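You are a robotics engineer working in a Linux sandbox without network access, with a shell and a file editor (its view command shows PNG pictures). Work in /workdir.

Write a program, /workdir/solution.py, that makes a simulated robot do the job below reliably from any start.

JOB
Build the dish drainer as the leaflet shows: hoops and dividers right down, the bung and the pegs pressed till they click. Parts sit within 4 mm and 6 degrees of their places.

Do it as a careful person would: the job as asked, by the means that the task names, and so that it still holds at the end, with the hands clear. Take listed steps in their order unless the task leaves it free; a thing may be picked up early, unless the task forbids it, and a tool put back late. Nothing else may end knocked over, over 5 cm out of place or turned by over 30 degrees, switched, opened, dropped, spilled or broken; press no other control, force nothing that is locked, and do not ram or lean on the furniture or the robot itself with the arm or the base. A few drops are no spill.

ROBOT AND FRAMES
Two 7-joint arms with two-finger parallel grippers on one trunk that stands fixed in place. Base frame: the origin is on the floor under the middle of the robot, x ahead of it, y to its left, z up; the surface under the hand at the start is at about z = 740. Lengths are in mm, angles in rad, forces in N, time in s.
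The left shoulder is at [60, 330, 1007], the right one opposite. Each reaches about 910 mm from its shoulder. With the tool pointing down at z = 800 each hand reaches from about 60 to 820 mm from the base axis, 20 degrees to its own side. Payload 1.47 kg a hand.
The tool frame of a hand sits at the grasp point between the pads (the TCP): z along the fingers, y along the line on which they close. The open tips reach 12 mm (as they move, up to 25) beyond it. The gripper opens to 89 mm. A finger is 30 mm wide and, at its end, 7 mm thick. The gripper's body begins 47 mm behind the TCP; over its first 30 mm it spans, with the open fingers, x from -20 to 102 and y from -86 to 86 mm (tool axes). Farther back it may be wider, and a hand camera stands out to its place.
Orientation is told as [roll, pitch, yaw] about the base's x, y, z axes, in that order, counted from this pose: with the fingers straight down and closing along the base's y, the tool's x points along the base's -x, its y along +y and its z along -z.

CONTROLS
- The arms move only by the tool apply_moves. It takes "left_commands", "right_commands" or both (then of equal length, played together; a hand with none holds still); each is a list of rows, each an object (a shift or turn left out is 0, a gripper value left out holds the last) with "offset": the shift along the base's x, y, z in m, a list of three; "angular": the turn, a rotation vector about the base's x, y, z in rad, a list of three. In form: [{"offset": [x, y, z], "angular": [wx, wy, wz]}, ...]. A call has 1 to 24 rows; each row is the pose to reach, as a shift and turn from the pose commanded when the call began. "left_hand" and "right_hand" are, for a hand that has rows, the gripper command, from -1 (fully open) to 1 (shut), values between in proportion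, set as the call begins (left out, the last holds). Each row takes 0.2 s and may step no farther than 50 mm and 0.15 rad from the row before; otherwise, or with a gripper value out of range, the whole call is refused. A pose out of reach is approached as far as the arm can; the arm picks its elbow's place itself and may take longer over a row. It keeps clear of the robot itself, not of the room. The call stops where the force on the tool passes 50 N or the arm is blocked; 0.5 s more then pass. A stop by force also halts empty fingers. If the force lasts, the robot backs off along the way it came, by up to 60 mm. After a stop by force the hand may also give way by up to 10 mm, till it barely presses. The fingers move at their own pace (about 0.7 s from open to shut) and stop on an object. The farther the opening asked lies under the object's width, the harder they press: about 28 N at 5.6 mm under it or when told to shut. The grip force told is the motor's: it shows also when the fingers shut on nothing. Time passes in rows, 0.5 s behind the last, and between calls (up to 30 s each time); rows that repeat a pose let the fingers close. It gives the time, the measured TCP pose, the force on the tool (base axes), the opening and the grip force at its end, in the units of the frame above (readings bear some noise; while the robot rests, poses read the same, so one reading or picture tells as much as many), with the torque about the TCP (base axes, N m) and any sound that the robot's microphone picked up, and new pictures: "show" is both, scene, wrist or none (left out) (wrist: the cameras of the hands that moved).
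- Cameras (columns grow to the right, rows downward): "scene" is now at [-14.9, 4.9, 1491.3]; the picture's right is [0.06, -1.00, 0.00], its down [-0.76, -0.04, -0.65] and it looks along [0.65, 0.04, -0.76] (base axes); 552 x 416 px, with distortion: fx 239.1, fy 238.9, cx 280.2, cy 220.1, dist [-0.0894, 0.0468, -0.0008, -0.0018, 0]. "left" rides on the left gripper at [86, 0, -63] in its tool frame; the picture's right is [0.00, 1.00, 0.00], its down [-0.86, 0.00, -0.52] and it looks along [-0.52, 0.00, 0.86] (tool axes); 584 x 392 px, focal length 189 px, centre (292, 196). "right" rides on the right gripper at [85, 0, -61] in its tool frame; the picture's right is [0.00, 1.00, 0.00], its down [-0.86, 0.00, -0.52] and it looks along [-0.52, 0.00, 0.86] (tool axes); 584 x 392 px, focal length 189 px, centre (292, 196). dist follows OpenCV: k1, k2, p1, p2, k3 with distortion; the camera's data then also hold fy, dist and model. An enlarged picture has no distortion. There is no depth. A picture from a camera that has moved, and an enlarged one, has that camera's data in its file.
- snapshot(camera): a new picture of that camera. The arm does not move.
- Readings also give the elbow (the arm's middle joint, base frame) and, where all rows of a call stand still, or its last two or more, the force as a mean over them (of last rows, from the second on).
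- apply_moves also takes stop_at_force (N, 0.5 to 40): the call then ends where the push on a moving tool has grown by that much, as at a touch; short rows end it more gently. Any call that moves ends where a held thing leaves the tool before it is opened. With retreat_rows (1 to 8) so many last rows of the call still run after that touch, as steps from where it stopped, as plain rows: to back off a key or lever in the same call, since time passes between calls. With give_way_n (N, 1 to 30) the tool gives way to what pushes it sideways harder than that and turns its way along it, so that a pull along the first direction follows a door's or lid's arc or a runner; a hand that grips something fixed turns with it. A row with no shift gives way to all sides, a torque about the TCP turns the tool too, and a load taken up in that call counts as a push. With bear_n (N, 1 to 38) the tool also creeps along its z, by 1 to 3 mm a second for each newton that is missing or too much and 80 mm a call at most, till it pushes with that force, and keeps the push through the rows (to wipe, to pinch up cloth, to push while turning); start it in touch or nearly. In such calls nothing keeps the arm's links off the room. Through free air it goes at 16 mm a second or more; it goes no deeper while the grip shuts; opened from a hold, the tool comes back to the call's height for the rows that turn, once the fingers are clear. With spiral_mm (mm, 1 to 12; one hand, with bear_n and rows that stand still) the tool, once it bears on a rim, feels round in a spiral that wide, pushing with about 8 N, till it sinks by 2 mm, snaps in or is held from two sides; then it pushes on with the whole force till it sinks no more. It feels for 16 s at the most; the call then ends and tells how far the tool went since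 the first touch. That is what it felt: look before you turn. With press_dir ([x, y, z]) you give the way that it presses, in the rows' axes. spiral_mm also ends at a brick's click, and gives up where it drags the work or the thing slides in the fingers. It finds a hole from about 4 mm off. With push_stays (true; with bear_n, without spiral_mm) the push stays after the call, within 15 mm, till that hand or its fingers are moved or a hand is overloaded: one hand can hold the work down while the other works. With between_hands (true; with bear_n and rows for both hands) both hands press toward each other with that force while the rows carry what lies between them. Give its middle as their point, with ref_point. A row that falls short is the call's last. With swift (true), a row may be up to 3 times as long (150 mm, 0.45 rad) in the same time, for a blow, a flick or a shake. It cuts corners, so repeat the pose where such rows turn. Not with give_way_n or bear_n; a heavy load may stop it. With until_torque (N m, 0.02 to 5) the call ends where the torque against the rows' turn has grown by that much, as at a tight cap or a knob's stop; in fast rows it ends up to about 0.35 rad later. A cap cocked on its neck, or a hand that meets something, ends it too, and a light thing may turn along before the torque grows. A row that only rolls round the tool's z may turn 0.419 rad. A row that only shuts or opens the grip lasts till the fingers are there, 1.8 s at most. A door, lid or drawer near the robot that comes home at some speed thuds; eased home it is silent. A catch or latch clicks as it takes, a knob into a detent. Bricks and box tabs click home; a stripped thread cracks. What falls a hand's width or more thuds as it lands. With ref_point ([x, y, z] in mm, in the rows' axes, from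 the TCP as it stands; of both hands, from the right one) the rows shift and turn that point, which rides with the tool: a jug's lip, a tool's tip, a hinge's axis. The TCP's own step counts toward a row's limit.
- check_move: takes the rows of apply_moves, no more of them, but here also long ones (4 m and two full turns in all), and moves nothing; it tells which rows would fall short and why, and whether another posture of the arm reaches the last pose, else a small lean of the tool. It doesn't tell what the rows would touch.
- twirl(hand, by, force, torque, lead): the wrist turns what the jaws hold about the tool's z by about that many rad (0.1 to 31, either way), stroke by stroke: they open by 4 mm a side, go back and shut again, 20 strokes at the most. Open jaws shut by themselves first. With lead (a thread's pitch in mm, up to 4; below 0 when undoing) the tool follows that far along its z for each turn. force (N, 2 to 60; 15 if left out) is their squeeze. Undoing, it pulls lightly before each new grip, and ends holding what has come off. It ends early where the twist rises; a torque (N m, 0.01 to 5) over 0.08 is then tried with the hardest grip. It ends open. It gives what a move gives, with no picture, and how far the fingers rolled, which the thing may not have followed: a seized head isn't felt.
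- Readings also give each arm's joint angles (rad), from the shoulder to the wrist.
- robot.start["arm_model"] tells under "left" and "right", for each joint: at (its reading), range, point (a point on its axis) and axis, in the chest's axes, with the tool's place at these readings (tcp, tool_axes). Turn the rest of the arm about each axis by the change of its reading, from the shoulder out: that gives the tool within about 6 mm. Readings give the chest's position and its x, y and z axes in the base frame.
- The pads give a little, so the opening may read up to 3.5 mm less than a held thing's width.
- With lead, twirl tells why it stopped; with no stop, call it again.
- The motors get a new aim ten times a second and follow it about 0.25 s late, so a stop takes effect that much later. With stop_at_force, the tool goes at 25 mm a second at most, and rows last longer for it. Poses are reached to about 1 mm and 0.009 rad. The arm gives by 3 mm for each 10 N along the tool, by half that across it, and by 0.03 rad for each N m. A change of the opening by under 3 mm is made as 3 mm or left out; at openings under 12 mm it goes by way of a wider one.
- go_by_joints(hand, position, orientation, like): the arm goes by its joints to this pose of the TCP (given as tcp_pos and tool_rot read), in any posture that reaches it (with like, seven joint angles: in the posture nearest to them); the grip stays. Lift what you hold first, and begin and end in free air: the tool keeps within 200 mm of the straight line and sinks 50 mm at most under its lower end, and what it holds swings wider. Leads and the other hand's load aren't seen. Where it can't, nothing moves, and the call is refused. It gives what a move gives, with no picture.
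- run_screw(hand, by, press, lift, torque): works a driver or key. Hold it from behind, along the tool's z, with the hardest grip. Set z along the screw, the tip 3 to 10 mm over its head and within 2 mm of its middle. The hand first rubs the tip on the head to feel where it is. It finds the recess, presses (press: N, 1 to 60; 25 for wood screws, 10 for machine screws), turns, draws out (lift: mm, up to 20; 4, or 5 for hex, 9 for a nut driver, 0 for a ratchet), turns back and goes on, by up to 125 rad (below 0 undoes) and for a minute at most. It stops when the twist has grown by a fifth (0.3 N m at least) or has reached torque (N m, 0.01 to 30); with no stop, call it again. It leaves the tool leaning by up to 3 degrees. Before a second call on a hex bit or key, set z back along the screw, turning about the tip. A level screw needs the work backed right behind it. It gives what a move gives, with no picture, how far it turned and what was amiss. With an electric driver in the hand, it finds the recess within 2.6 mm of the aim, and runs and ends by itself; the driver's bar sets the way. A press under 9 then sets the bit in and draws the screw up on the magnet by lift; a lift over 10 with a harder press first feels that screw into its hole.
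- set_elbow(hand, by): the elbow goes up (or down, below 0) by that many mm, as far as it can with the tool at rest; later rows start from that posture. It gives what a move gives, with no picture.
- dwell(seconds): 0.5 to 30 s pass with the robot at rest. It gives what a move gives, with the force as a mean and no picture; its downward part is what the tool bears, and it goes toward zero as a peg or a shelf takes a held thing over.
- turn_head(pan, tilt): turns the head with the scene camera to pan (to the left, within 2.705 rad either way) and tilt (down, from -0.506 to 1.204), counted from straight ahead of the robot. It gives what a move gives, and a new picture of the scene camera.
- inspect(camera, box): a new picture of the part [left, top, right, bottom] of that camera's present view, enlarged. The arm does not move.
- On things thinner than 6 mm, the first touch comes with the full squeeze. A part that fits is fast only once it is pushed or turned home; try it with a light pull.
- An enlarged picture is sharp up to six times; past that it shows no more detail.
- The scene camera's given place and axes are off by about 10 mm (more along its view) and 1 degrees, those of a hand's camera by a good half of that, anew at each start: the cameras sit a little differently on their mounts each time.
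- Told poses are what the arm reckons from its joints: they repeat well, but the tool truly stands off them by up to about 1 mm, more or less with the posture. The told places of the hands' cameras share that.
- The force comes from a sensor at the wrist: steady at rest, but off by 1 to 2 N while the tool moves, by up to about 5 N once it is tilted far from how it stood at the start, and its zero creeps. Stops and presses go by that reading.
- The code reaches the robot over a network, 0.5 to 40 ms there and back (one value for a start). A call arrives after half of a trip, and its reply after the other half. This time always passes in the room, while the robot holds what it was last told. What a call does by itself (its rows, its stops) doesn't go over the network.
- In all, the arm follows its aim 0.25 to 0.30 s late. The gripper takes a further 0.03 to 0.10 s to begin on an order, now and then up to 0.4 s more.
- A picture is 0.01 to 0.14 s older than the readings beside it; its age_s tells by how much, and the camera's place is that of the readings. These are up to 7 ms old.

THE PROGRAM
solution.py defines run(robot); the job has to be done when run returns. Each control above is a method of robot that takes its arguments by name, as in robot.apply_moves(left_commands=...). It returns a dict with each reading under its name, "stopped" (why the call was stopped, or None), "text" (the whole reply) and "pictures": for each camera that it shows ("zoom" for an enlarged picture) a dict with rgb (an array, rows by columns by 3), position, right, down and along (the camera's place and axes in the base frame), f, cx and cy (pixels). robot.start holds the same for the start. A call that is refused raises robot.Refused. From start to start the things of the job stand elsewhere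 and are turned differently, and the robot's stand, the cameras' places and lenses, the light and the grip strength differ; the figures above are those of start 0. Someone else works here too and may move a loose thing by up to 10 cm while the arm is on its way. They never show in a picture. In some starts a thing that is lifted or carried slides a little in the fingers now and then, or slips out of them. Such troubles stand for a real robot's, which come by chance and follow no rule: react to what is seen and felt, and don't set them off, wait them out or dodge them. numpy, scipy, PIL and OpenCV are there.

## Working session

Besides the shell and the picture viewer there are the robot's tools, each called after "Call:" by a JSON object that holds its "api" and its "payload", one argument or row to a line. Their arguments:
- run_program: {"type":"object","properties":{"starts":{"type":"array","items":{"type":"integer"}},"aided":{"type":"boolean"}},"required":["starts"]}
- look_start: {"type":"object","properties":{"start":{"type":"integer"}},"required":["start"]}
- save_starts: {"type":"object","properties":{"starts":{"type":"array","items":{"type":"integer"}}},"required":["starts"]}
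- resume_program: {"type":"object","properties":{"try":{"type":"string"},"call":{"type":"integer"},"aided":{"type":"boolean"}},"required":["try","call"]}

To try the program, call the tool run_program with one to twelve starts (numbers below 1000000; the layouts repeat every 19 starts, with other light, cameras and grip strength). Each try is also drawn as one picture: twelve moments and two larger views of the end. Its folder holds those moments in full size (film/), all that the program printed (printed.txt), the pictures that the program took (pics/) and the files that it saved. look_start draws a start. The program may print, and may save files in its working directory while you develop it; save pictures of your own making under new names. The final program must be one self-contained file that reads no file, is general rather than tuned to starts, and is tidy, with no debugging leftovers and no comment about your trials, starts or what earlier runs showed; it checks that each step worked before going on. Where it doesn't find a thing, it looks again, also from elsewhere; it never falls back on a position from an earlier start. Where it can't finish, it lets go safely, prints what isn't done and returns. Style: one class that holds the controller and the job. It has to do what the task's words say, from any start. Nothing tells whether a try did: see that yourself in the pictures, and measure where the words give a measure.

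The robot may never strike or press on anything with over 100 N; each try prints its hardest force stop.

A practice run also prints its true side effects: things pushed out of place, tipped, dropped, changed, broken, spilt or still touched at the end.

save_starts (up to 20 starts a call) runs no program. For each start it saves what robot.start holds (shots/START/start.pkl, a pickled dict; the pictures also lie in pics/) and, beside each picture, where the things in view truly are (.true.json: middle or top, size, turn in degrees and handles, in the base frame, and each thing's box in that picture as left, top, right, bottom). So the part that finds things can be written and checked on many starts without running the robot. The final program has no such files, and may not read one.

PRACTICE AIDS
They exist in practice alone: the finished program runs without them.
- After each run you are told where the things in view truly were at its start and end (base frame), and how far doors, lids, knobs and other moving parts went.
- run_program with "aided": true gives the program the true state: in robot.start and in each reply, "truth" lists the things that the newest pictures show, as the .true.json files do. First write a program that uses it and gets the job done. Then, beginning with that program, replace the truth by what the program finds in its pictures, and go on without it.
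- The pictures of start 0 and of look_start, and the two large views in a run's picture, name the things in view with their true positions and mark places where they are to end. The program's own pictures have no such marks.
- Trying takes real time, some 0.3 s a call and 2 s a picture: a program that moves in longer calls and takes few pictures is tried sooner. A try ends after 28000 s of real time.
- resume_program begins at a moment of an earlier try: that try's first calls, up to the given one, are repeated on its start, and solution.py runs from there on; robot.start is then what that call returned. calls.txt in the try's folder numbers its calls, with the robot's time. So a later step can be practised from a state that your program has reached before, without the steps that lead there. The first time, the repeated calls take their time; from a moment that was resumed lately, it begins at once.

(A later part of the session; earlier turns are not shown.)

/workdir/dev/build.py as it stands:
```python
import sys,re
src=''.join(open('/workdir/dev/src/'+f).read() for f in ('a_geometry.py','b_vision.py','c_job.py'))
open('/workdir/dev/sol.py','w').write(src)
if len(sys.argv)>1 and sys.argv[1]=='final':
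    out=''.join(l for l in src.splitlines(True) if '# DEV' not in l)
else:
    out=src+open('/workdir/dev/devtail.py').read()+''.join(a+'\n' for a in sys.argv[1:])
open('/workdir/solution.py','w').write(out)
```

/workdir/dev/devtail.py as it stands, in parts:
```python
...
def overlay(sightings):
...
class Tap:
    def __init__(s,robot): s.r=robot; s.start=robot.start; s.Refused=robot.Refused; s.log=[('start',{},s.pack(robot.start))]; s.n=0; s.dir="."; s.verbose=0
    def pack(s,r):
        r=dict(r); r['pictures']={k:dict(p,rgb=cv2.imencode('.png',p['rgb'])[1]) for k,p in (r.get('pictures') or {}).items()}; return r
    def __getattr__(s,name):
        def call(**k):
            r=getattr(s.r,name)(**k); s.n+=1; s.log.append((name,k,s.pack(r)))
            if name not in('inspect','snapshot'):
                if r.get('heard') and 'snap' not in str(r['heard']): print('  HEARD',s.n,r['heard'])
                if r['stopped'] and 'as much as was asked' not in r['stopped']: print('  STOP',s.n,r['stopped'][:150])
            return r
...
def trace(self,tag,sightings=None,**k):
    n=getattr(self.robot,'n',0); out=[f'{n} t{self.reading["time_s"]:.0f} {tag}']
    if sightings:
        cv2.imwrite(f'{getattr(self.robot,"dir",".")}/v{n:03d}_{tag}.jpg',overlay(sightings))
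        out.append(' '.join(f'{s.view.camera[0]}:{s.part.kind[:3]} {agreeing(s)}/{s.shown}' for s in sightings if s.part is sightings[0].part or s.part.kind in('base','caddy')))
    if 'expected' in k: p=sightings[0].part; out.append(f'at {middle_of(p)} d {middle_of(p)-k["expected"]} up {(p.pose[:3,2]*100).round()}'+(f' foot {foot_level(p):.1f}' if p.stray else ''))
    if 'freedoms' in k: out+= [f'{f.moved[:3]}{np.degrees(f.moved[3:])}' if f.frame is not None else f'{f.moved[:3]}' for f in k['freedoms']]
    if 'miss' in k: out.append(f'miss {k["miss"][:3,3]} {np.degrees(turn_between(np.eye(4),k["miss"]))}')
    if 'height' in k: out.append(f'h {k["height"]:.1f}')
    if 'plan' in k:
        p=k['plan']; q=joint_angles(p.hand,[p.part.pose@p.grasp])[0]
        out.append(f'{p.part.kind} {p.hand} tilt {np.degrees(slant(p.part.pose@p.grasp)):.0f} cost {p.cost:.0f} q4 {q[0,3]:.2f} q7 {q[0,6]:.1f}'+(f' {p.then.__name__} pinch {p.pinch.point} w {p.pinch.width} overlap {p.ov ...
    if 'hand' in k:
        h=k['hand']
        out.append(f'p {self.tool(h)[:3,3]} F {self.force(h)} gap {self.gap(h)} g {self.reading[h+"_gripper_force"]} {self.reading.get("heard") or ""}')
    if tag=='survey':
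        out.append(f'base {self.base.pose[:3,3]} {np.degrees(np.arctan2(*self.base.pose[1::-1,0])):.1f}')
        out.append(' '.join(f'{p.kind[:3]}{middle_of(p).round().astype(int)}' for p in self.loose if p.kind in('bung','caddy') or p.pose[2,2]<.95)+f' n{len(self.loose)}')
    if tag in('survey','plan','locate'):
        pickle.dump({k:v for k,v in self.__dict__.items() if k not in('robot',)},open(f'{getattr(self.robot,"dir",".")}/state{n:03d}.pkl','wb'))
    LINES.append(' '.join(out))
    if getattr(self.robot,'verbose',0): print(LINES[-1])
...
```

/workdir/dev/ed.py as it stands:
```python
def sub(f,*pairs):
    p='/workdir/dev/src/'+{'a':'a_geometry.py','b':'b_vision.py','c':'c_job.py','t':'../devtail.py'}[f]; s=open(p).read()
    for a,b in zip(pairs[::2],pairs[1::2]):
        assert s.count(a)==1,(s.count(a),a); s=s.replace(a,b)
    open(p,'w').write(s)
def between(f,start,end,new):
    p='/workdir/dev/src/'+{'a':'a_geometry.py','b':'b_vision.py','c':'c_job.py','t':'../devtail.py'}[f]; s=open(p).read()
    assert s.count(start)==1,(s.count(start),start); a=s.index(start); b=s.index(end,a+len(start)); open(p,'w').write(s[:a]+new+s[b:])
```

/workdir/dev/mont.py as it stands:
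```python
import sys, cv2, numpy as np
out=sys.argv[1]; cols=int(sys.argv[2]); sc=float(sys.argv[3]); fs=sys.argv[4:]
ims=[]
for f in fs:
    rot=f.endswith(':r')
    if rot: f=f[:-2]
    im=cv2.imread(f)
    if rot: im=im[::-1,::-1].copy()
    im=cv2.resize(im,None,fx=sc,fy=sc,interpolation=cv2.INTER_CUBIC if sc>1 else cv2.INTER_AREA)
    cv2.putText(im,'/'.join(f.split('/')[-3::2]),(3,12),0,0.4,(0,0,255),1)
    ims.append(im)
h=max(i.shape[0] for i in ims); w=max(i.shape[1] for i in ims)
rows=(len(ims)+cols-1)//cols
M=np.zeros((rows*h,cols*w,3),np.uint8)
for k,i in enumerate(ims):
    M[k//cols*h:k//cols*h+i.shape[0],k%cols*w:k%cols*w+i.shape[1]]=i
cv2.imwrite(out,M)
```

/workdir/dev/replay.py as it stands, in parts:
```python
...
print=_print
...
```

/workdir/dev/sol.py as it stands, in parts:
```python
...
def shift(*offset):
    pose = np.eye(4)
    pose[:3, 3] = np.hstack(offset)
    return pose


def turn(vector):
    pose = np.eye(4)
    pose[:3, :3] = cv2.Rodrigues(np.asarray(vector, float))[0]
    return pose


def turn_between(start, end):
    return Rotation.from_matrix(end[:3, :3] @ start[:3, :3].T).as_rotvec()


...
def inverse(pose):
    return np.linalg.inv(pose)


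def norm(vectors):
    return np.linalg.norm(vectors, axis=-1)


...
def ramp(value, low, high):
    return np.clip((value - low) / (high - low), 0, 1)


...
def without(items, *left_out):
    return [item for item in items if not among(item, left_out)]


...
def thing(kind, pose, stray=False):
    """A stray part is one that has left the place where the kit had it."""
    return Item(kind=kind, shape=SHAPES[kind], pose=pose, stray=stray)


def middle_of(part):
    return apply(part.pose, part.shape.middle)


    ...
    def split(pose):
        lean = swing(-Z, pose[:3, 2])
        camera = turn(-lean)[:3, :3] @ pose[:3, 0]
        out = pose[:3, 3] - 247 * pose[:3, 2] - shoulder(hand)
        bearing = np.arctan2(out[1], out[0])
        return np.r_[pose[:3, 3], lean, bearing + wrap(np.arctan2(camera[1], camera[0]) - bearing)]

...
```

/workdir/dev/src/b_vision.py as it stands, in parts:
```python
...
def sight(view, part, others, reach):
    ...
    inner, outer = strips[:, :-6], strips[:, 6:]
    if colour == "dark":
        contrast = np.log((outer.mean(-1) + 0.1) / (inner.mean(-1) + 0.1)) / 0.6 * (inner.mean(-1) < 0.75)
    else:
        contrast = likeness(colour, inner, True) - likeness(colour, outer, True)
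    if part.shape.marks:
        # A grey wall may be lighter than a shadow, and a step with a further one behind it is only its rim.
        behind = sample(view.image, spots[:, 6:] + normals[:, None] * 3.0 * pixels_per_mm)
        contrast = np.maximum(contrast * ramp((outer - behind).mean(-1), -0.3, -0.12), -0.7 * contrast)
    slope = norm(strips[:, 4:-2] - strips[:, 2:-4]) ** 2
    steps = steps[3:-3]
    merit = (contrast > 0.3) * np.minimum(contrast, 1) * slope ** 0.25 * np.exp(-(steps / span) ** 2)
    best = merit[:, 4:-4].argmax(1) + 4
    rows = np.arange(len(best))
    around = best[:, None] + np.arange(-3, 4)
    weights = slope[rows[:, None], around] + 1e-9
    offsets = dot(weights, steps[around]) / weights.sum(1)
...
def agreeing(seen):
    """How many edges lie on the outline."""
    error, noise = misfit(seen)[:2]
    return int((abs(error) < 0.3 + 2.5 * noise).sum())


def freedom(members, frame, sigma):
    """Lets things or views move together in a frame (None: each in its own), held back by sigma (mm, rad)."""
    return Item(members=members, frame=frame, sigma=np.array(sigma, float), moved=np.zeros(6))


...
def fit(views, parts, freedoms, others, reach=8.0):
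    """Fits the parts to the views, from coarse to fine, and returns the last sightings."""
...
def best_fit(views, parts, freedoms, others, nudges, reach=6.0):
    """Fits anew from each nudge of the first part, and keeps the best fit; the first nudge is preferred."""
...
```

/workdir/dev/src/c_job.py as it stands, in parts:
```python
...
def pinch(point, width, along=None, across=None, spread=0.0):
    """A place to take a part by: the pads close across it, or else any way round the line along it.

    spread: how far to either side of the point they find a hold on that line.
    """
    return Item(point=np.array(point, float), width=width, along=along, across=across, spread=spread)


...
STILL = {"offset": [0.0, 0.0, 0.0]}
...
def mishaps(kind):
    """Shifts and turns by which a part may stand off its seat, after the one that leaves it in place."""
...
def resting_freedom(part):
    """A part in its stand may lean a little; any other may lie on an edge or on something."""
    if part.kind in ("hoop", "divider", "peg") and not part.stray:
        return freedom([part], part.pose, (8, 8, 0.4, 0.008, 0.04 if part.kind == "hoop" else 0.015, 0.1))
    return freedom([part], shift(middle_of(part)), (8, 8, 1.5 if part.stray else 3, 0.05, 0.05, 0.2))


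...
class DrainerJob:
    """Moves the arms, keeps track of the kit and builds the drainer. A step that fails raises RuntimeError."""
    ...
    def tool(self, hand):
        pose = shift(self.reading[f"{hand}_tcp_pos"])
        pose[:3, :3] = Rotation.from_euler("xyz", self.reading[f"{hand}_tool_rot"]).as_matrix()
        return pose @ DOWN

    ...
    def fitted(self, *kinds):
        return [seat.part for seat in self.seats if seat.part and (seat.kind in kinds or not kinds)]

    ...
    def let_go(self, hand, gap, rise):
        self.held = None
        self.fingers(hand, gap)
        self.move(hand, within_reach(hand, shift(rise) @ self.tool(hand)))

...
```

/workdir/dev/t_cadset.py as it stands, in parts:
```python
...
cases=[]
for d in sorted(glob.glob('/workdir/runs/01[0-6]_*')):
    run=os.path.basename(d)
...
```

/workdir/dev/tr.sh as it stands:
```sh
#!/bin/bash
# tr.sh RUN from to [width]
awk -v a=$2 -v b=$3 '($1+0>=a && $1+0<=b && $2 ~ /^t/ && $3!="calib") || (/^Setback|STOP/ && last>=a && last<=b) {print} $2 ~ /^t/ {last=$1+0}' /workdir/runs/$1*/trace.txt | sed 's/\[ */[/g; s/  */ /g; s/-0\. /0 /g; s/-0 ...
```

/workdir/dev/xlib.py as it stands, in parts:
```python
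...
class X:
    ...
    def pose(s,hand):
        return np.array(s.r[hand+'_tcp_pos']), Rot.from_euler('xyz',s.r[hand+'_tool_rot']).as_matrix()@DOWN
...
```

```bash
cd /workdir && bash dev/tr.sh 021_start39 30 75 200 | grep -v "press miss"; echo ...; grep -n "plan caddy" -A32 runs/021_start39/trace.txt | sed 's/\[ */[/g; s/  */ /g' | cut -c1-200 | head -40; echo; bash dev/tr.sh 021_start40 140 215 220; echo; grep -E "snap|check .:peg" runs/021_start41/trace.txt | sed 's/\[ */[/g; s/  */ /g' | cut -c1-200
```

```text
31 t54 survey base [679.3 77.6 774.1] -89.4 cad[831 -232 790] bun[694 -236 767] n13
31 t54 plan bung right tilt 0 cost 16 q4 1.42 q7 -0.9
36 t62 look r:bun 0/51 s:bun 10/41 at [694.6 -229.7 767.7] d [0.4 6.1 0.4] up [-7. -2. 100.]
Setback: the bung is not where it was.
41 t67 locate
55 t94 stray r:bun 48/53 r:bun 0/0 r:bun 50/54 s:bun 27/51 at [676.1 -180.1 766.1] d [-78.3 -106.5 -6. ] up [-4. 6. 100.] foot 750.6
55 t94 survey base [679.3 77.5 774.1] -89.4 cad[831 -232 790] bun[676 -180 766] n13
55 t94 plan bung right tilt 4 cost 17 q4 1.50 q7 -1.2
60 t102 look r:bun 53/53 s:bun 32/34 at [676.2 -180.1 766.7] d [0.1 0. 0.6] up [0 1. 100.] foot 751.6
63 t106 grip p [676.3 -179.8 791.1] F [0.1 -0.1 -0.2] gap 15.6 g 28.3 
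68 t112 aim r:bun 19/19 r:bas 40/41 s:bun 13/13 s:bas 294/296 [-0.3 -0.2 0 ][0 0. 0.] [-0.4 0.2 0 ] miss [0.2 0.3 -0.4] [0.1 0.6 0. ]
69 t114 line miss [-1. -0.8 0 ] [0. 0. 0.]
70 t115 line miss [0.3 0.7 0 ] [0. 0. 0.]
72 t117 down h 7.3 p [610.7 -44.5 810.5] F [-0.3 0. 0.1] gap 16.0 g 28.1 
72 t117 down h 7.3 p [610.7 -44.5 810.5] F [-0.3 0. 0.1] gap 16.0 g 28.1 
...
101:192 t269 plan caddy right tilt 30 cost 37 q4 0.92 q7 1.2
102-199 t281 look r:cad 188/214 s:cad 129/146 at [827.6 -229.7 789.4] d [-3.6 1.9 -0.9] up [-1. 1. 100.]
103-202 t286 grip p [823.4 -225.5 823.4] F [0. 0.3 -0.3] gap 54.8 g 27.8 
104-207 t292 aim r:cad 94/111 r:bas 0/0 s:cad 59/85 s:bas 129/130 [0.2 -1.1 -0. ][-0. 0. -0.] [-0. 0.7 -0. ] miss [2.9 0.1 1.5] [0. 3.6 -0. ]
105-208 t294 line miss [0.2 -0.6 -0. ] [0. 0. 0.]
106-209 t296 down h 4.9 p [713.7 -21.5 853.7] F [-0.6 -0.1 0.2] gap 54.8 g 28.2 
107-210 t298 press p [715.7 -21. 851.9] F [1.6 0. 9. ] gap 54.8 g 28.1 
108-211 t301 press p [713.5 -22.1 852.4] F [0.2 -0.7 2.5] gap 54.8 g 27.3 
109-211 t301 down h 3.4 p [713.5 -22.1 852.4] F [0.2 -0.7 2.5] gap 54.8 g 27.3 
110-215 t303 check r:cad 193/207 r:bas 4/11 s:cad 92/119 s:bas 130/130 miss [-0.2 9.4 7.3] [6.1 -0.1 0.8]
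111-Setback: the caddy doesn't sit in its place.
112-220 t309 survey base [679. 77.5 774.5] -89.5 cad[718 -22 822] n7
113:220 t309 plan caddy right tilt 16 cost 25 q4 1.21 q7 0.5
114-225 t315 look r:cad 189/208 s:cad 122/150 at [717.7 -22.1 822.6] d [-0.6 -0.2 0.8] up [13. 1. 99.] foot 776.1
115-228 t320 grip p [718.7 -21.9 857.4] F [0.2 0.1 -0.4] gap 54.8 g 27.8 
116-233 t325 aim r:cad 101/108 r:bas 14/14 s:cad 93/119 s:bas 128/130 [0.2 -0. -0. ][0. 0. -0.] [0.1 -0.1 0. ] miss [-0.8 0.2 1.9] [0. 0.7 0. ]
117-234 t327 line miss [0.3 -0.6 -0. ] [0. 0. 0.]
118-235 t329 down h 0.1 p [719. -21.6 851.4] F [0.5 -0.1 1.3] gap 54.8 g 27.7 
119-236 t331 press p [719.6 -21.1 851.1] F [-4.7 -2.5 11.1] gap 54.8 g 27.8 
120-237 t333 press p [719.3 -22. 851.7] F [3.3 0.5 1.6] gap 54.8 g 27.6 
121-237 t333 down h 0.4 p [719.3 -22. 851.7] F [3.3 0.5 1.6] gap 54.8 g 27.6 
122-241 t336 check r:cad 159/165 r:bas 19/19 s:cad 81/92 s:bas 129/130 miss [-1.3 1.1 -0.6] [0.1 0.7 0. ]
123-241 t336 plan divider left tilt 44 cost 67 q4 1.73 q7 -2.3
124-247 t347 look l:div 41/42 s:div 79/79 at [603.4 307.6 800.1] d [1.7 0.8 0. ] up [-1. -0. 100.]
125-250 t351 grip p [601.6 324.9 858.9] F [0.2 0.2 0.1] gap 4.0 g 25.6 
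126-255 t358 aim l:div 17/18 l:bas 53/53 l:cad 137/137 s:div 99/101 s:bas 130/130 s:cad 108/113 [0.1 1.4 -0.1][0. 0. 0.1] [0.2 -1. 0.5] [-0.4 -0.3 -0. ][-0. 0. 0.] miss [-0. 0.1 -0.2] [0.1 0. 0. ]
127-256 t359 line miss [-0.4 0.4 -0. ] [0. 0. 0.]
128-257 t363 down h 0.5 p [740.7 -4.6 885.1] F [-0.4 0.5 3.5] gap 4.0 g 25.3 
129-258 t366 press p [740.9 -4.9 885.1] F [-0.5 0.1 9.9] gap 4.0 g 25.4 
130-259 t368 press p [740. -4.2 885.2] F [-0.2 0.6 3.1] gap 4.0 g 25.4 
131-259 t368 down h 0.5 p [740. -4.2 885.2] F [-0.2 0.6 3.1] gap 4.0 g 25.4 
132-263 t370 check l:div 25/30 l:bas 0/0 s:div 33/33 s:bas 130/130 miss [-1.1 -0. -0.8] [-0. 0. -0.1]
133-263 t370 plan divider left tilt 30 cost 51 q4 1.73 q7 1.0
134-268 t380 look l:div 75/77 s:div 83/84 at [600.9 387.8 799.9] d [-0.1 1. -0.1] up [1. 1. 100.]
135-271 t384 grip p [602.1 399.4 859.4] F [0.6 0.5 0.2] gap 4.0 g 25.4 
136-276 t392 aim l:div 88/91 l:bas 28/28 l:cad 198/222 s:div 64/65 s:bas 129/130 s:cad 99/100 [0.7 1.1 0.1][-0.1 -0. -0. ] [0.5 -0.6 0.6] [-0.6 -0.7 -0. ][-0. 0. -0.1] miss [-0.4 -0. 0.9] [-0.2 0.5 0.
137-277 t394 line miss [-0.7 -0.2 -0. ] [0. 0. 0.]
138-278 t395 line miss [0.3 -0.5 -0. ] [0. 0. 0.]
139-279 t399 down h -0.7 p [705.7 -10.9 885.5] F [-0.4 0.8 3.3] gap 4.0 g 25.6 
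140-280 t401 press p [706.5 -11. 885.6] F [-1.7 1.8 10.4] gap 4.0 g 25.6 

140 t198 press p [582.6 20.3 857.2] F [0.5 -0.8 9.2] gap 11.5 g 27.8 
141 t200 press p [582.6 22. 857.7] F [2.1 -0.4 3.1] gap 11.5 g 28.0 
141 t200 down h -1.1 p [582.6 22. 857.7] F [2.1 -0.4 3.1] gap 11.5 g 28.0 
145 t203 check l:hoo 148/154 l:bas 45/45 s:hoo 175/176 s:bas 93/93 miss [0.2 0.4 -0.8] [-0.3 0.1 -0.2]
145 t203 plan hoop left tilt 0 cost 17 q4 1.46 q7 -0.2
149 t210 look l:hoo 136/152 s:hoo 186/187 at [680.8 432. 801.1] d [0.7 -0.5 -0.1] up [0 0 100.]
152 t213 grip p [680.2 431.4 856.1] F [0.1 -0.4 -0.1] gap 11.5 g 28.4 
 STOP 155 stopped in row 12 (left hand): the held thing left the tool
Setback: the hoop slipped out of the fingers.
160 t222 locate
174 t248 stray l:hoo 149/151 l:hoo 148/148 l:hoo 149/157 s:hoo 162/164 at [579.9 158.2 790.9] d [-4.9 6.3 18.6] up [11. -97. -23.] foot 774.8
174 t248 survey base [623.2 38.2 774.2] 91.2 cad[742 -247 789] hoo[580 158 791] n8
174 t248 plan hoop left tilt 0 cost 25 q4 1.76 q7 1.9 <lambda> pinch [0. -45. 22.] w 11.8 overlap 12.0
179 t262 look l:hoo 139/143 s:hoo 163/165 at [579.6 158.5 791. ] d [-0.3 0.2 0.2] up [11. -97. -22.] foot 775.1
182 t266 grip p [621.4 189.9 813.7] F [0.1 -0.6 -0.2] gap 12.2 g 28.1 
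190 t280 aim r:hoo 166/166 s:hoo 154/156 [-0.1 0.1 2.3] miss [0.8 -0.5 0. ] [-0.1 0.4 -0.5]
193 t285 grip p [331.4 -35.5 929. ] F [0.1 0.6 0.3] gap 12.2 g 27.3 
202 t299 aim r:hoo 122/127 r:bas 48/48 s:hoo 62/62 s:bas 74/74 [0.2 0.1 -0.2][0. 0. 0.] [-0.1 0.3 0.2] miss [-0.7 -0.3 0. ] [0.6 0.9 0.9]
203 t301 line miss [0.7 -0.5 0 ] [0. 0. 0.]
204 t302 line miss [-0.4 -0.4 0 ] [0. 0. 0.]
205 t303 down h -1.0 p [579.7 54.7 861.6] F [0.3 0.1 2.3] gap 11.5 g 27.8 
206 t306 press p [580.7 55.9 861. ] F [0. -0.1 9.8] gap 11.5 g 28.0 
207 t308 press p [579.6 55. 861.1] F [2.2 1.7 2. ] gap 11.5 g 27.5 
207 t308 down h -1.5 p [579.6 55. 861.1] F [2.2 1.7 2. ] gap 11.5 g 27.5 
211 t310 check r:hoo 151/153 r:bas 35/35 s:hoo 69/69 s:bas 55/55 miss [-0.1 0.4 -2.8] [1.2 0.2 0.6]
211 t310 plan caddy right tilt 8 cost 13 q4 1.30 q7 0.7

53 t78 press miss [-7.4 -4.4 -19.5] [0. -0.3 -0.5] p [509.4 -87.1 804.7] F [4.8 1.9 16.9] gap 15.5 g 28.0 snap
254 t340 press miss [-2.7 -3.9 -20.4] [0.2 -0.3 0. ] p [493.5 152.1 868.6] F [1.2 0.8 13. ] gap 14.8 g 27.8 snap
259 t344 check r:peg 54/82 r:bas 18/18 s:peg 80/83 s:bas 87/87 miss [0.1 0. 0.1] [-0.1 0.1 0. ]
280 t368 press miss [-2.6 -3.2 -15.5] [0.1 -0.3 0.5] p [497.3 87.6 868.5] F [0.6 0.6 9.7] gap 14.8 g 27.8 snap
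285 t372 check r:peg 52/81 r:bas 16/16 s:peg 78/80 s:bas 62/62 miss [-0. 0. 1.] [0.1 -0.1 0. ]
305 t399 press miss [-3.2 -2.6 -15.1] [0.2 -0.5 0.1] p [501.3 24.8 867.7] F [0.1 1. 11.4] gap 14.8 g 27.8 snap
310 t402 check r:peg 51/57 r:bas 0/0 s:peg 75/78 s:bas 38/38 miss [0.4 -0.2 -0.4] [-0.4 -0.4 -0. ]
329 t426 press miss [-2.4 -1.6 -14.6] [-0.1 -0.2 -0.3] p [506.5 -39.3 867.8] F [0.6 0.7 11.6] gap 14.8 g 28.1 snap
334 t430 check r:peg 62/81 r:bas 0/0 s:peg 75/79 s:bas 14/14 miss [0.1 -0.1 -0.2] [0.1 -0.2 0. ]
```

View /workdir/runs/021_start40/film.png

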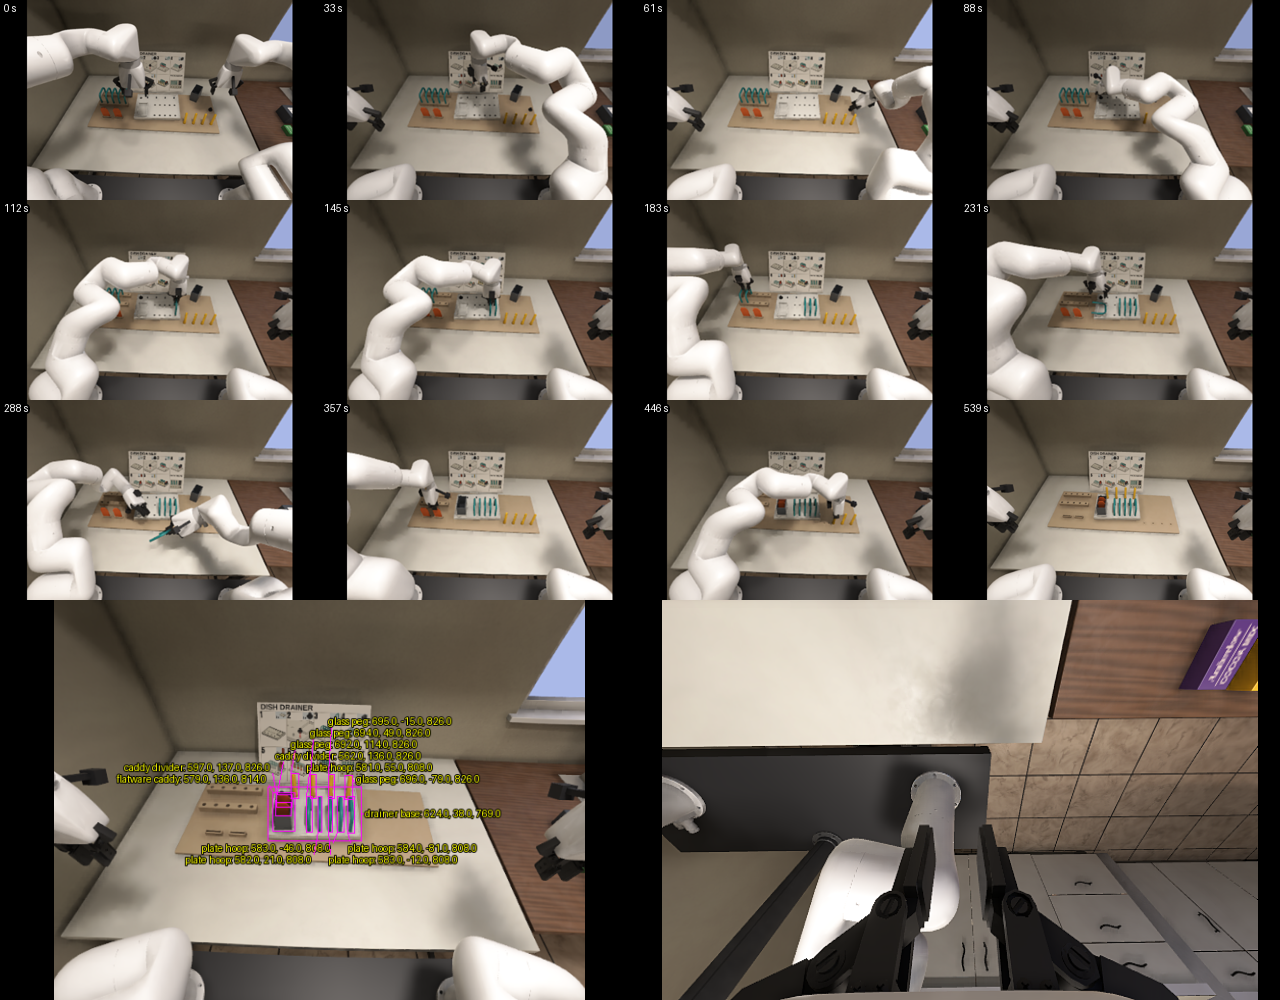

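```bash
cd /workdir/dev && python3 - <<'E'
from ed import *
sub('b',"contrast = np.maximum(contrast * ramp((outer - behind).mean(-1), -0.3, -0.12), -0.7 * contrast)","contrast = np.maximum(np.minimum(contrast, 1) * ramp((outer - behind).mean(-1), *BB), -0.7 * contrast)")
E
cd .. && sed -i "s#'/workdir/runs/01\[0-6\]_\*'#'/workdir/runs/0[12][0-6]_*'#" dev/t_cadset.py && python3 dev/build.py "BB=(-.3,-.12)" && python3 dev/t_cadset.py >/dev/null && cat > dev/t_cad2.py <<'E'
exec(open('/workdir/dev/replay.py').read().split("if __name__")[0])
cases=pickle.load(open('/tmp/cadset.pkl','rb'))
rows=[]
for k,c in enumerate(cases):
    part=thing('caddy',c.pose); play=freedom(c.views[1:],None,(.7,.7,.7,1e-4,1e-4,1e-4)); keep=[v.pose for v in c.views]
    if c.tag=='aim':
        pads=c.pads
        fr=[freedom([part],pads,(3,.4,3,1e-4,.03,1e-4))]
        nud=[pads@shift(x,0,z)@turn(Y*a)@inverse(pads) for x,z,a in product((0,-8,8),(0,8),(0,-.12,.12))]
        best_fit(c.views,[part],fr,c.others,nud); S=fit(c.views,[part],fr,c.others,2.5)
    elif c.tag=='look':
        part.pose=shift(-2,2,0)@shift(c.pose[:2,3],752)@turn(Z*np.arctan2(c.pose[1,0],c.pose[0,0])) if c.pose[2,2]>.99 else c.pose
        S=fit(c.views,[part],[resting_freedom(part),freedom(c.views[1:],None,(2,2,2,1e-4,1e-4,1e-4))],c.others)
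    else:
        S=best_fit(c.views,[part],[freedom([part], part.pose, (1.5, 1.5, 4, 0.03, 0.03, 0.03)),play],c.others,[c.pose@w@inverse(c.pose) for w in mishaps('caddy')])
    e=inverse(c.pose)@part.pose
    cv2.imwrite(f'/tmp/v/c{k}.jpg',overlay(S))
    rows.append(f'{k} '+(f'z{part.pose[2,3]:.1f} t{np.degrees(np.arccos(part.pose[2,2])):.1f}' if c.tag=='look' else f'y{e[1,3]:.1f} z{e[2,3]:.1f} a{np.degrees(turn_between(np.eye(4),e))[0]:.1f}')+' '+' '.join(f'{agreeing(s)}/{s.shown}' for s in S))
    if c.tag=='check': print(c.run,' | '.join(rows)); rows=[]
E
python3 dev/t_cad2.py; python3 dev/build.py "BB=(-.22,-.06)"; python3 dev/t_cad2.py
```

```text
014_start23 0 z752.0 t0.1 211/228 244/248 | 1 y-0.9 z1.1 a-0.0 113/156 116/130 | 2 y0.9 z-0.1 a-0.1 186/198 109/120
015_start23 3 z751.5 t0.1 216/228 243/247 | 4 y-0.3 z1.0 a0.1 123/157 123/134 | 5 y2.3 z0.3 a1.0 183/198 115/131
016_start38 6 z751.6 t0.1 189/231 193/194 | 7 y-0.0 z0.1 a0.1 149/169 142/178 | 8 y-0.2 z-0.3 a-0.0 170/199 83/118
016_start39 9 z749.6 t1.0 196/214 129/147 | 10 y-2.2 z-2.3 a-0.3 104/112 79/88 | 11 y-13.2 z5.2 a-9.3 196/203 66/67
016_start43 12 z752.2 t0.2 218/230 206/206 | 13 y-0.2 z0.4 a-0.1 132/144 112/137 | 14 y-0.5 z-1.1 a-0.0 195/202 82/92
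016_start44 15 z748.2 t8.9 206/233 249/267 | 16 y0.4 z1.3 a0.2 132/159 87/116 | 17 y-2.4 z1.5 a-1.0 175/203 139/149
016_start45 18 z749.2 t0.1 168/230 206/209 | 19 y-1.0 z2.4 a0.0 147/166 116/131 | 20 y0.5 z0.2 a0.1 189/200 120/138
020_start43 21 z751.7 t0.3 211/231 203/204 | 22 y-0.4 z0.7 a-0.0 136/145 105/134 | 23 y0.3 z-0.4 a-0.2 192/203 83/92
020_start46 24 z747.9 t8.8 212/230 222/263 | 25 y-0.3 z0.9 a0.0 153/168 107/117 | 26 y-0.9 z-0.6 a-0.0 174/198 79/95
021_start38 27 z751.6 t0.1 189/231 193/194 | 28 y0.1 z0.2 a0.1 148/168 145/180 | 29 y-0.3 z-1.1 a-0.1 163/199 88/131
021_start39 30 z749.4 t1.1 187/214 129/146 | 31 y-1.7 z-5.0 a1.8 106/116 51/91 | 32 y8.0 z7.9 a6.0 188/207 94/120
021_start40 33 z751.4 t0.1 209/231 164/235 | 34 y-1.1 z-3.8 a-0.5 145/157 112/142 | 35 y2.0 z-0.8 a2.5 187/201 82/115
021_start41 36 z751.2 t0.3 192/228 256/258 | 37 y-0.3 z-2.4 a0.2 139/167 129/138 | 38 y0.1 z-0.3 a-0.1 183/197 123/150
014_start23 0 z752.1 t0.1 211/228 244/248 | 1 y-0.9 z1.1 a-0.0 112/156 116/130 | 2 y0.9 z-0.2 a-0.1 181/198 107/119
015_start23 3 z751.5 t0.1 215/228 243/247 | 4 y-0.3 z1.0 a0.1 123/157 123/134 | 5 y2.2 z0.3 a1.0 183/198 110/130
016_start38 6 z751.5 t0.1 188/230 193/194 | 7 y-0.0 z0.0 a0.1 149/169 140/178 | 8 y-0.5 z-0.8 a-0.1 168/198 82/124
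016_start39 9 z749.5 t1.0 198/214 131/148 | 10 y-2.2 z-2.3 a-0.3 104/112 79/88 | 11 y-13.2 z5.2 a-9.3 197/203 66/67
016_start43 12 z752.2 t0.2 218/230 206/206 | 13 y-0.2 z0.4 a-0.1 132/144 110/137 | 14 y-0.5 z-1.1 a-0.0 194/202 78/91
016_start44 15 z748.3 t8.8 202/233 248/268 | 16 y0.4 z1.3 a0.2 132/159 87/116 | 17 y-2.1 z1.7 a-1.0 178/204 138/149
016_start45 18 z749.1 t0.1 168/230 205/209 | 19 y-1.0 z2.4 a0.0 147/166 116/131 | 20 y0.5 z0.2 a0.1 189/200 118/137
020_start43 21 z751.7 t0.3 211/231 203/204 | 22 y-0.4 z0.7 a-0.0 137/145 105/134 | 23 y0.3 z-0.4 a-0.2 185/203 80/92
020_start46 24 z748.0 t8.7 213/230 209/263 | 25 y-0.3 z0.9 a0.0 149/168 108/118 | 26 y-0.8 z-0.6 a-0.0 169/198 79/95
021_start38 27 z751.6 t0.1 189/231 193/194 | 28 y0.1 z0.2 a0.1 147/168 143/180 | 29 y-0.2 z-1.1 a-0.1 162/199 84/129
021_start39 30 z749.4 t1.1 184/214 130/146 | 31 y-2.9 z2.5 a-0.2 91/93 58/85 | 32 y7.9 z8.1 a6.0 187/207 100/122
021_start40 33 z751.4 t0.1 207/231 152/235 | 34 y-1.1 z-3.8 a-0.5 145/157 112/142 | 35 y2.0 z-0.9 a2.5 186/201 69/115
021_start41 36 z751.2 t0.3 193/228 256/258 | 37 y-0.3 z-2.4 a0.2 138/167 127/138 | 38 y0.1 z-0.4 a-0.1 183/197 117/150
```

```bash
cd /workdir && python3 dev/mont.py /tmp/m.png 1 1.0 /tmp/v/c30.jpg /tmp/v/c31.jpg /tmp/v/c34.jpg && echo ok
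```

```text
ok
```

View /tmp/m.png

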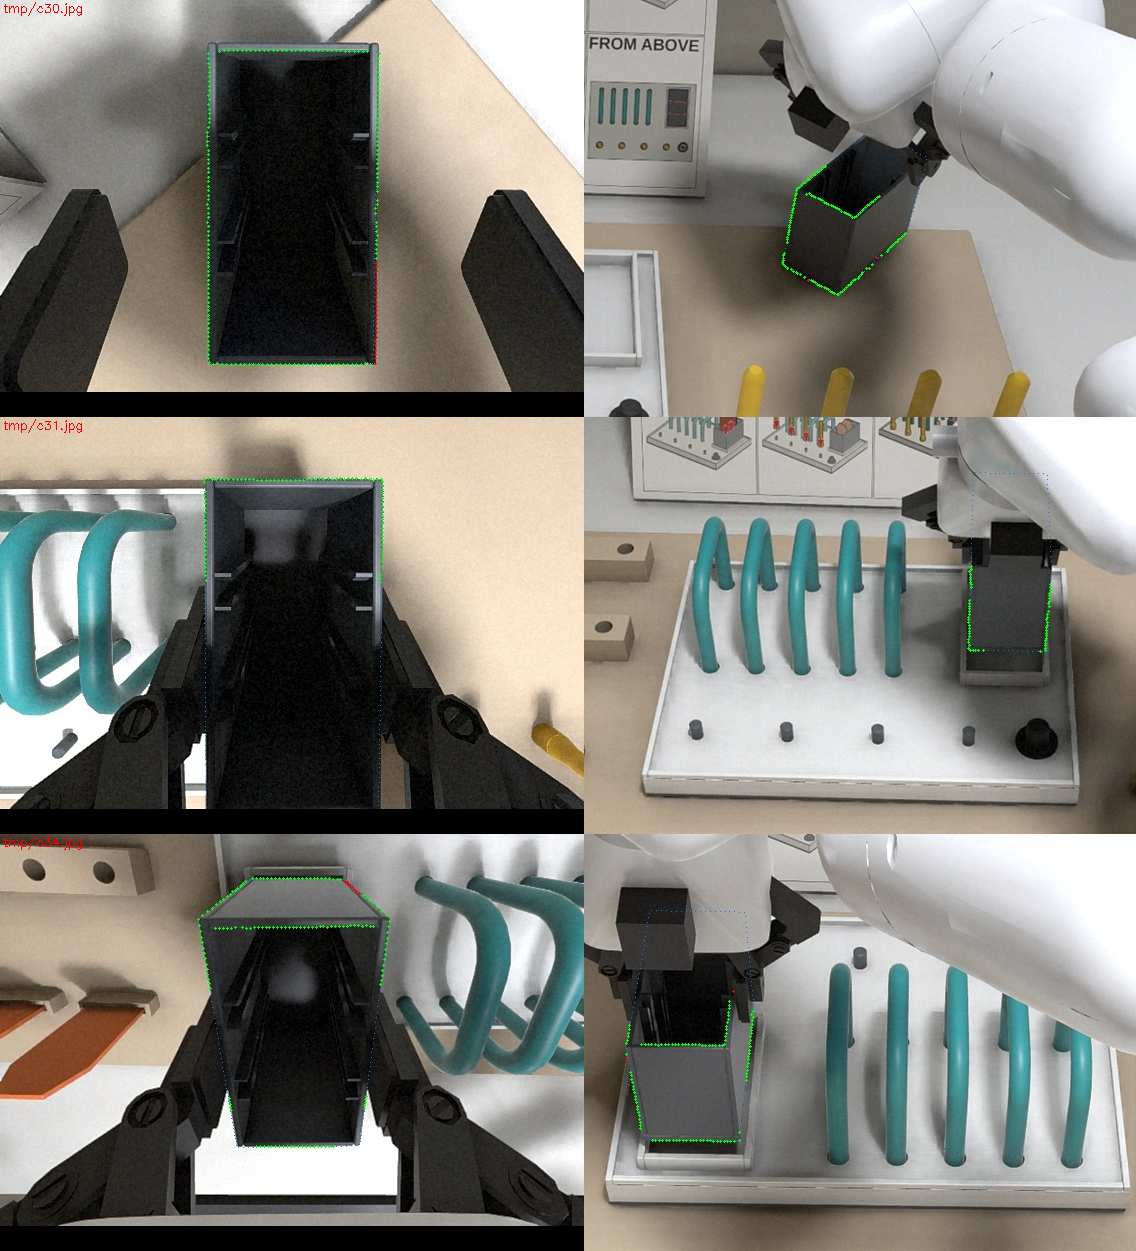

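```bash
cd /workdir/dev && cp src_v019/b_vision.py src/b_vision.py && cat > x_drop.py <<'E'
DROPS=globals().get('DROPS',{'bung':[0],'hoop':[-1],'caddy':[0],'divider':[-1],'peg':[-1,-1]})
_command=DrainerJob.command
def command(self,hand,rows,**k):
    if not hasattr(self,'drops'):
        self.rng=np.random.default_rng(int(abs(self.robot.start['right_tcp_pos'][0]*1000+self.robot.start['pictures']['scene']['position'][0]*77777)))
        n={'bung':1,'hoop':5,'caddy':1,'divider':2,'peg':4}
        self.drops={kind:set(self.rng.choice(n[kind],len(v),replace=False).tolist()) for kind,v in DROPS.items()}
    h=self.held
    if h and h.seat and h.hand==hand and len(rows)>6 and not k and len(self.fitted(h.part.kind)) in self.drops.get(h.part.kind,()):
        self.drops[h.part.kind].discard(len(self.fitted(h.part.kind)))
        r=int(self.rng.integers(1,min(len(rows)-3,13))); start=self.tool(hand)
        _command(self,hand,rows[:r]); now=self.tool(hand)
        poses=[shift(start[:3,3]+1000*np.array(q['offset']))@turn(q['angular'])@shift(-start[:3,3])@start for q in rows[r:r+2]]
        rr=[{"offset":((p[:3,3]-now[:3,3])/1000).tolist(),"angular":turn_between(now,p).tolist()} for p in poses]
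        self.robot.apply_moves(**{f'{hand}_commands':rr,f'{hand}_hand':float(np.clip(1-2*(h.pinch.width+self.rng.uniform(5,12))/89,-1,1))})
        print(f'DROP {h.part.kind} call {self.robot.n} row {r}/{len(rows)} at {now[:3,3].round()}')
        return _command(self,hand,[STILL]*3,**{f'{hand}_hand':1.0})
    return _command(self,hand,rows,**k)
DrainerJob.command=command
_work=DrainerJob.work
def work(self):
    done=len(self.fitted()); self.stuck=getattr(self,'stuck',0)+1 if done==getattr(self,'done',-1) else 0; self.done=done
    if self.stuck>=6:
        seat=next(s for s in self.seats if not s.part); print('SKIP',seat.kind); self.stuck=0
        if self.held: self.let_go(self.held.hand,89,40*Z)
        self.seats=[s for s in self.seats if s is not seat and not (seat.kind=='caddy' and s.kind=='divider')]
        strays=[p for p in self.loose if p.kind==seat.kind and p.stray]
        self.loose=without(self.loose,*strays); self.fixtures+=strays
        if seat.kind=='caddy': self.fixtures+=[p for p in self.loose if p.kind=='divider']; self.loose=[p for p in self.loose if p.kind!='divider']
    _work(self)
DrainerJob.work=work
SETBACKS=40
E
python3 - <<'E'
from ed import *
sub('t',"    if 'freedoms' in k:","""    if tag=='stray' or tag=='look' and sightings[0].part.stray:
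        p=sightings[0].part; T=[t for t in getattr(self.robot,'truth',[]) if p.kind in t['name'].split()[-1]]
        if T: t=min(T,key=lambda t:norm(np.array(t['centre'])-middle_of(p))); out.append(f'TRUE {np.array(t["centre"])} tilt {t.get("tilt")}')
    if 'freedoms' in k:""","            if name not in('inspect','snapshot'):","            if r.get('truth'): s.truth=r['truth']\n            if name not in('inspect','snapshot'):","s.verbose=0\n","s.verbose=0; s.truth=[]\n")
E
python3 - <<'E'
import pickle,glob
for f in glob.glob('/workdir/runs/01[789]*/tape.pkl'):
    log=pickle.load(open(f,'rb'))
    for n,k,r in log[::-1]:
        if r.get('truth'): print(f,n,type(r['truth']),str(r['truth'])[:900]); break
E
ls /workdir/runs/01[789]*/ | head -30
```

```text
/workdir/runs/017_start0/:
calls.txt
film
film.png
pics
printed.txt
solution.py

/workdir/runs/018_start39/:
calls.txt
film
film.png
pics
printed.txt
probe.png
solution.py

/workdir/runs/019_start39/:
calls.txt
film
film.png
pics
printed.txt
probe.png
solution.py
```

```bash
cd /workdir && cat runs/019_start39/printed.txt | cut -c1-700 | head; cat dev/x_div.py
```

```text
hover [743.3  -5.4 966.5] [ 0.2  0.4 -0.2] [('flatwar', [729.0, -23.0, 820.0], 90.0, 7, [774.0, 867.0]), ('caddy d', [742.0, -24.0, 907.0], -90.0, 0, [859.0, 955.0])]
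0 [742.2  -4.9 952.8] [0.3 0.3 0. ] [('flatwar', [727.0, -23.0, 820.0], 90.0, 7, [774.0, 867.0]), ('caddy d', [741.0, -23.0, 893.0], -90.0, 0, [845.0, 941.0])]
1.5 [741.4  -3.9 952.5] [0.1 0.1 0.2] [('flatwar', [726.0, -23.0, 820.0], 90.0, 7, [774.0, 866.0]), ('caddy d', [740.0, -22.0, 893.0], -90.0, 0, [845.0, 941.0])]
3 [741.8  -2.9 952.7] [0.4 0.3 0.3] [('flatwar', [727.0, -22.0, 820.0], 90.0, 7, [774.0, 867.0]), ('caddy d', [741.0, -21.0, 893.0], -90.0, 0, [845.0, 941.0])]
def run(robot):
    job=DrainerJob.__new__(DrainerJob); job.robot=robot; job.held=None; job.clicked=False; job.reading=robot.dwell(seconds=0.5); h='left'
    top=job.tool(h); ims=[]
    def pic(tag):
        r=robot.inspect(camera='scene',box=[270,165,335,215]); im=r['pictures']['zoom']['rgb']; ims.append((255*(im[...,::-1]/255.)**.6).astype('u1'))
        T=r['truth']; T=T['things'] if isinstance(T,dict) else T
        print(tag,job.tool(h)[:3,3],job.force(h),[(t['name'][:7],t['centre'],t['yaw'],t['tilt'],t['foot_top_z']) for t in T if 'caddy' in t['name'] and t['centre'][1]<100])
    pic('hover')
    for dy in (0,1.5,3):
        job.move(h,shift(-1.5,dy,0)@top); job.command(h,[{'offset':(((shift(-1.5,dy,0)@top-job.tool(h))[:3,3])/1000).tolist()}])
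        job.feel(h,shift(0,0,-28)@job.tool(h),5.0); pic(dy)
        job.feel(h,shift(Z*(top[2,3]+6-job.tool(h)[2,3]))@job.tool(h),15.0)
    cv2.imwrite('probe.png',np.vstack([np.hstack(ims[k:k+2]) for k in (0,2)]))
```

```bash
cd /workdir/dev && python3 - <<'E'
from ed import *
sub('t',"s.truth=r['truth']","s.truth=r['truth']['things'] if isinstance(r['truth'],dict) else r['truth']")
E
cd .. && python3 dev/build.py "$(cat dev/x_drop.py)" && python3 -c "import solution"
```

```text
(no output)
```

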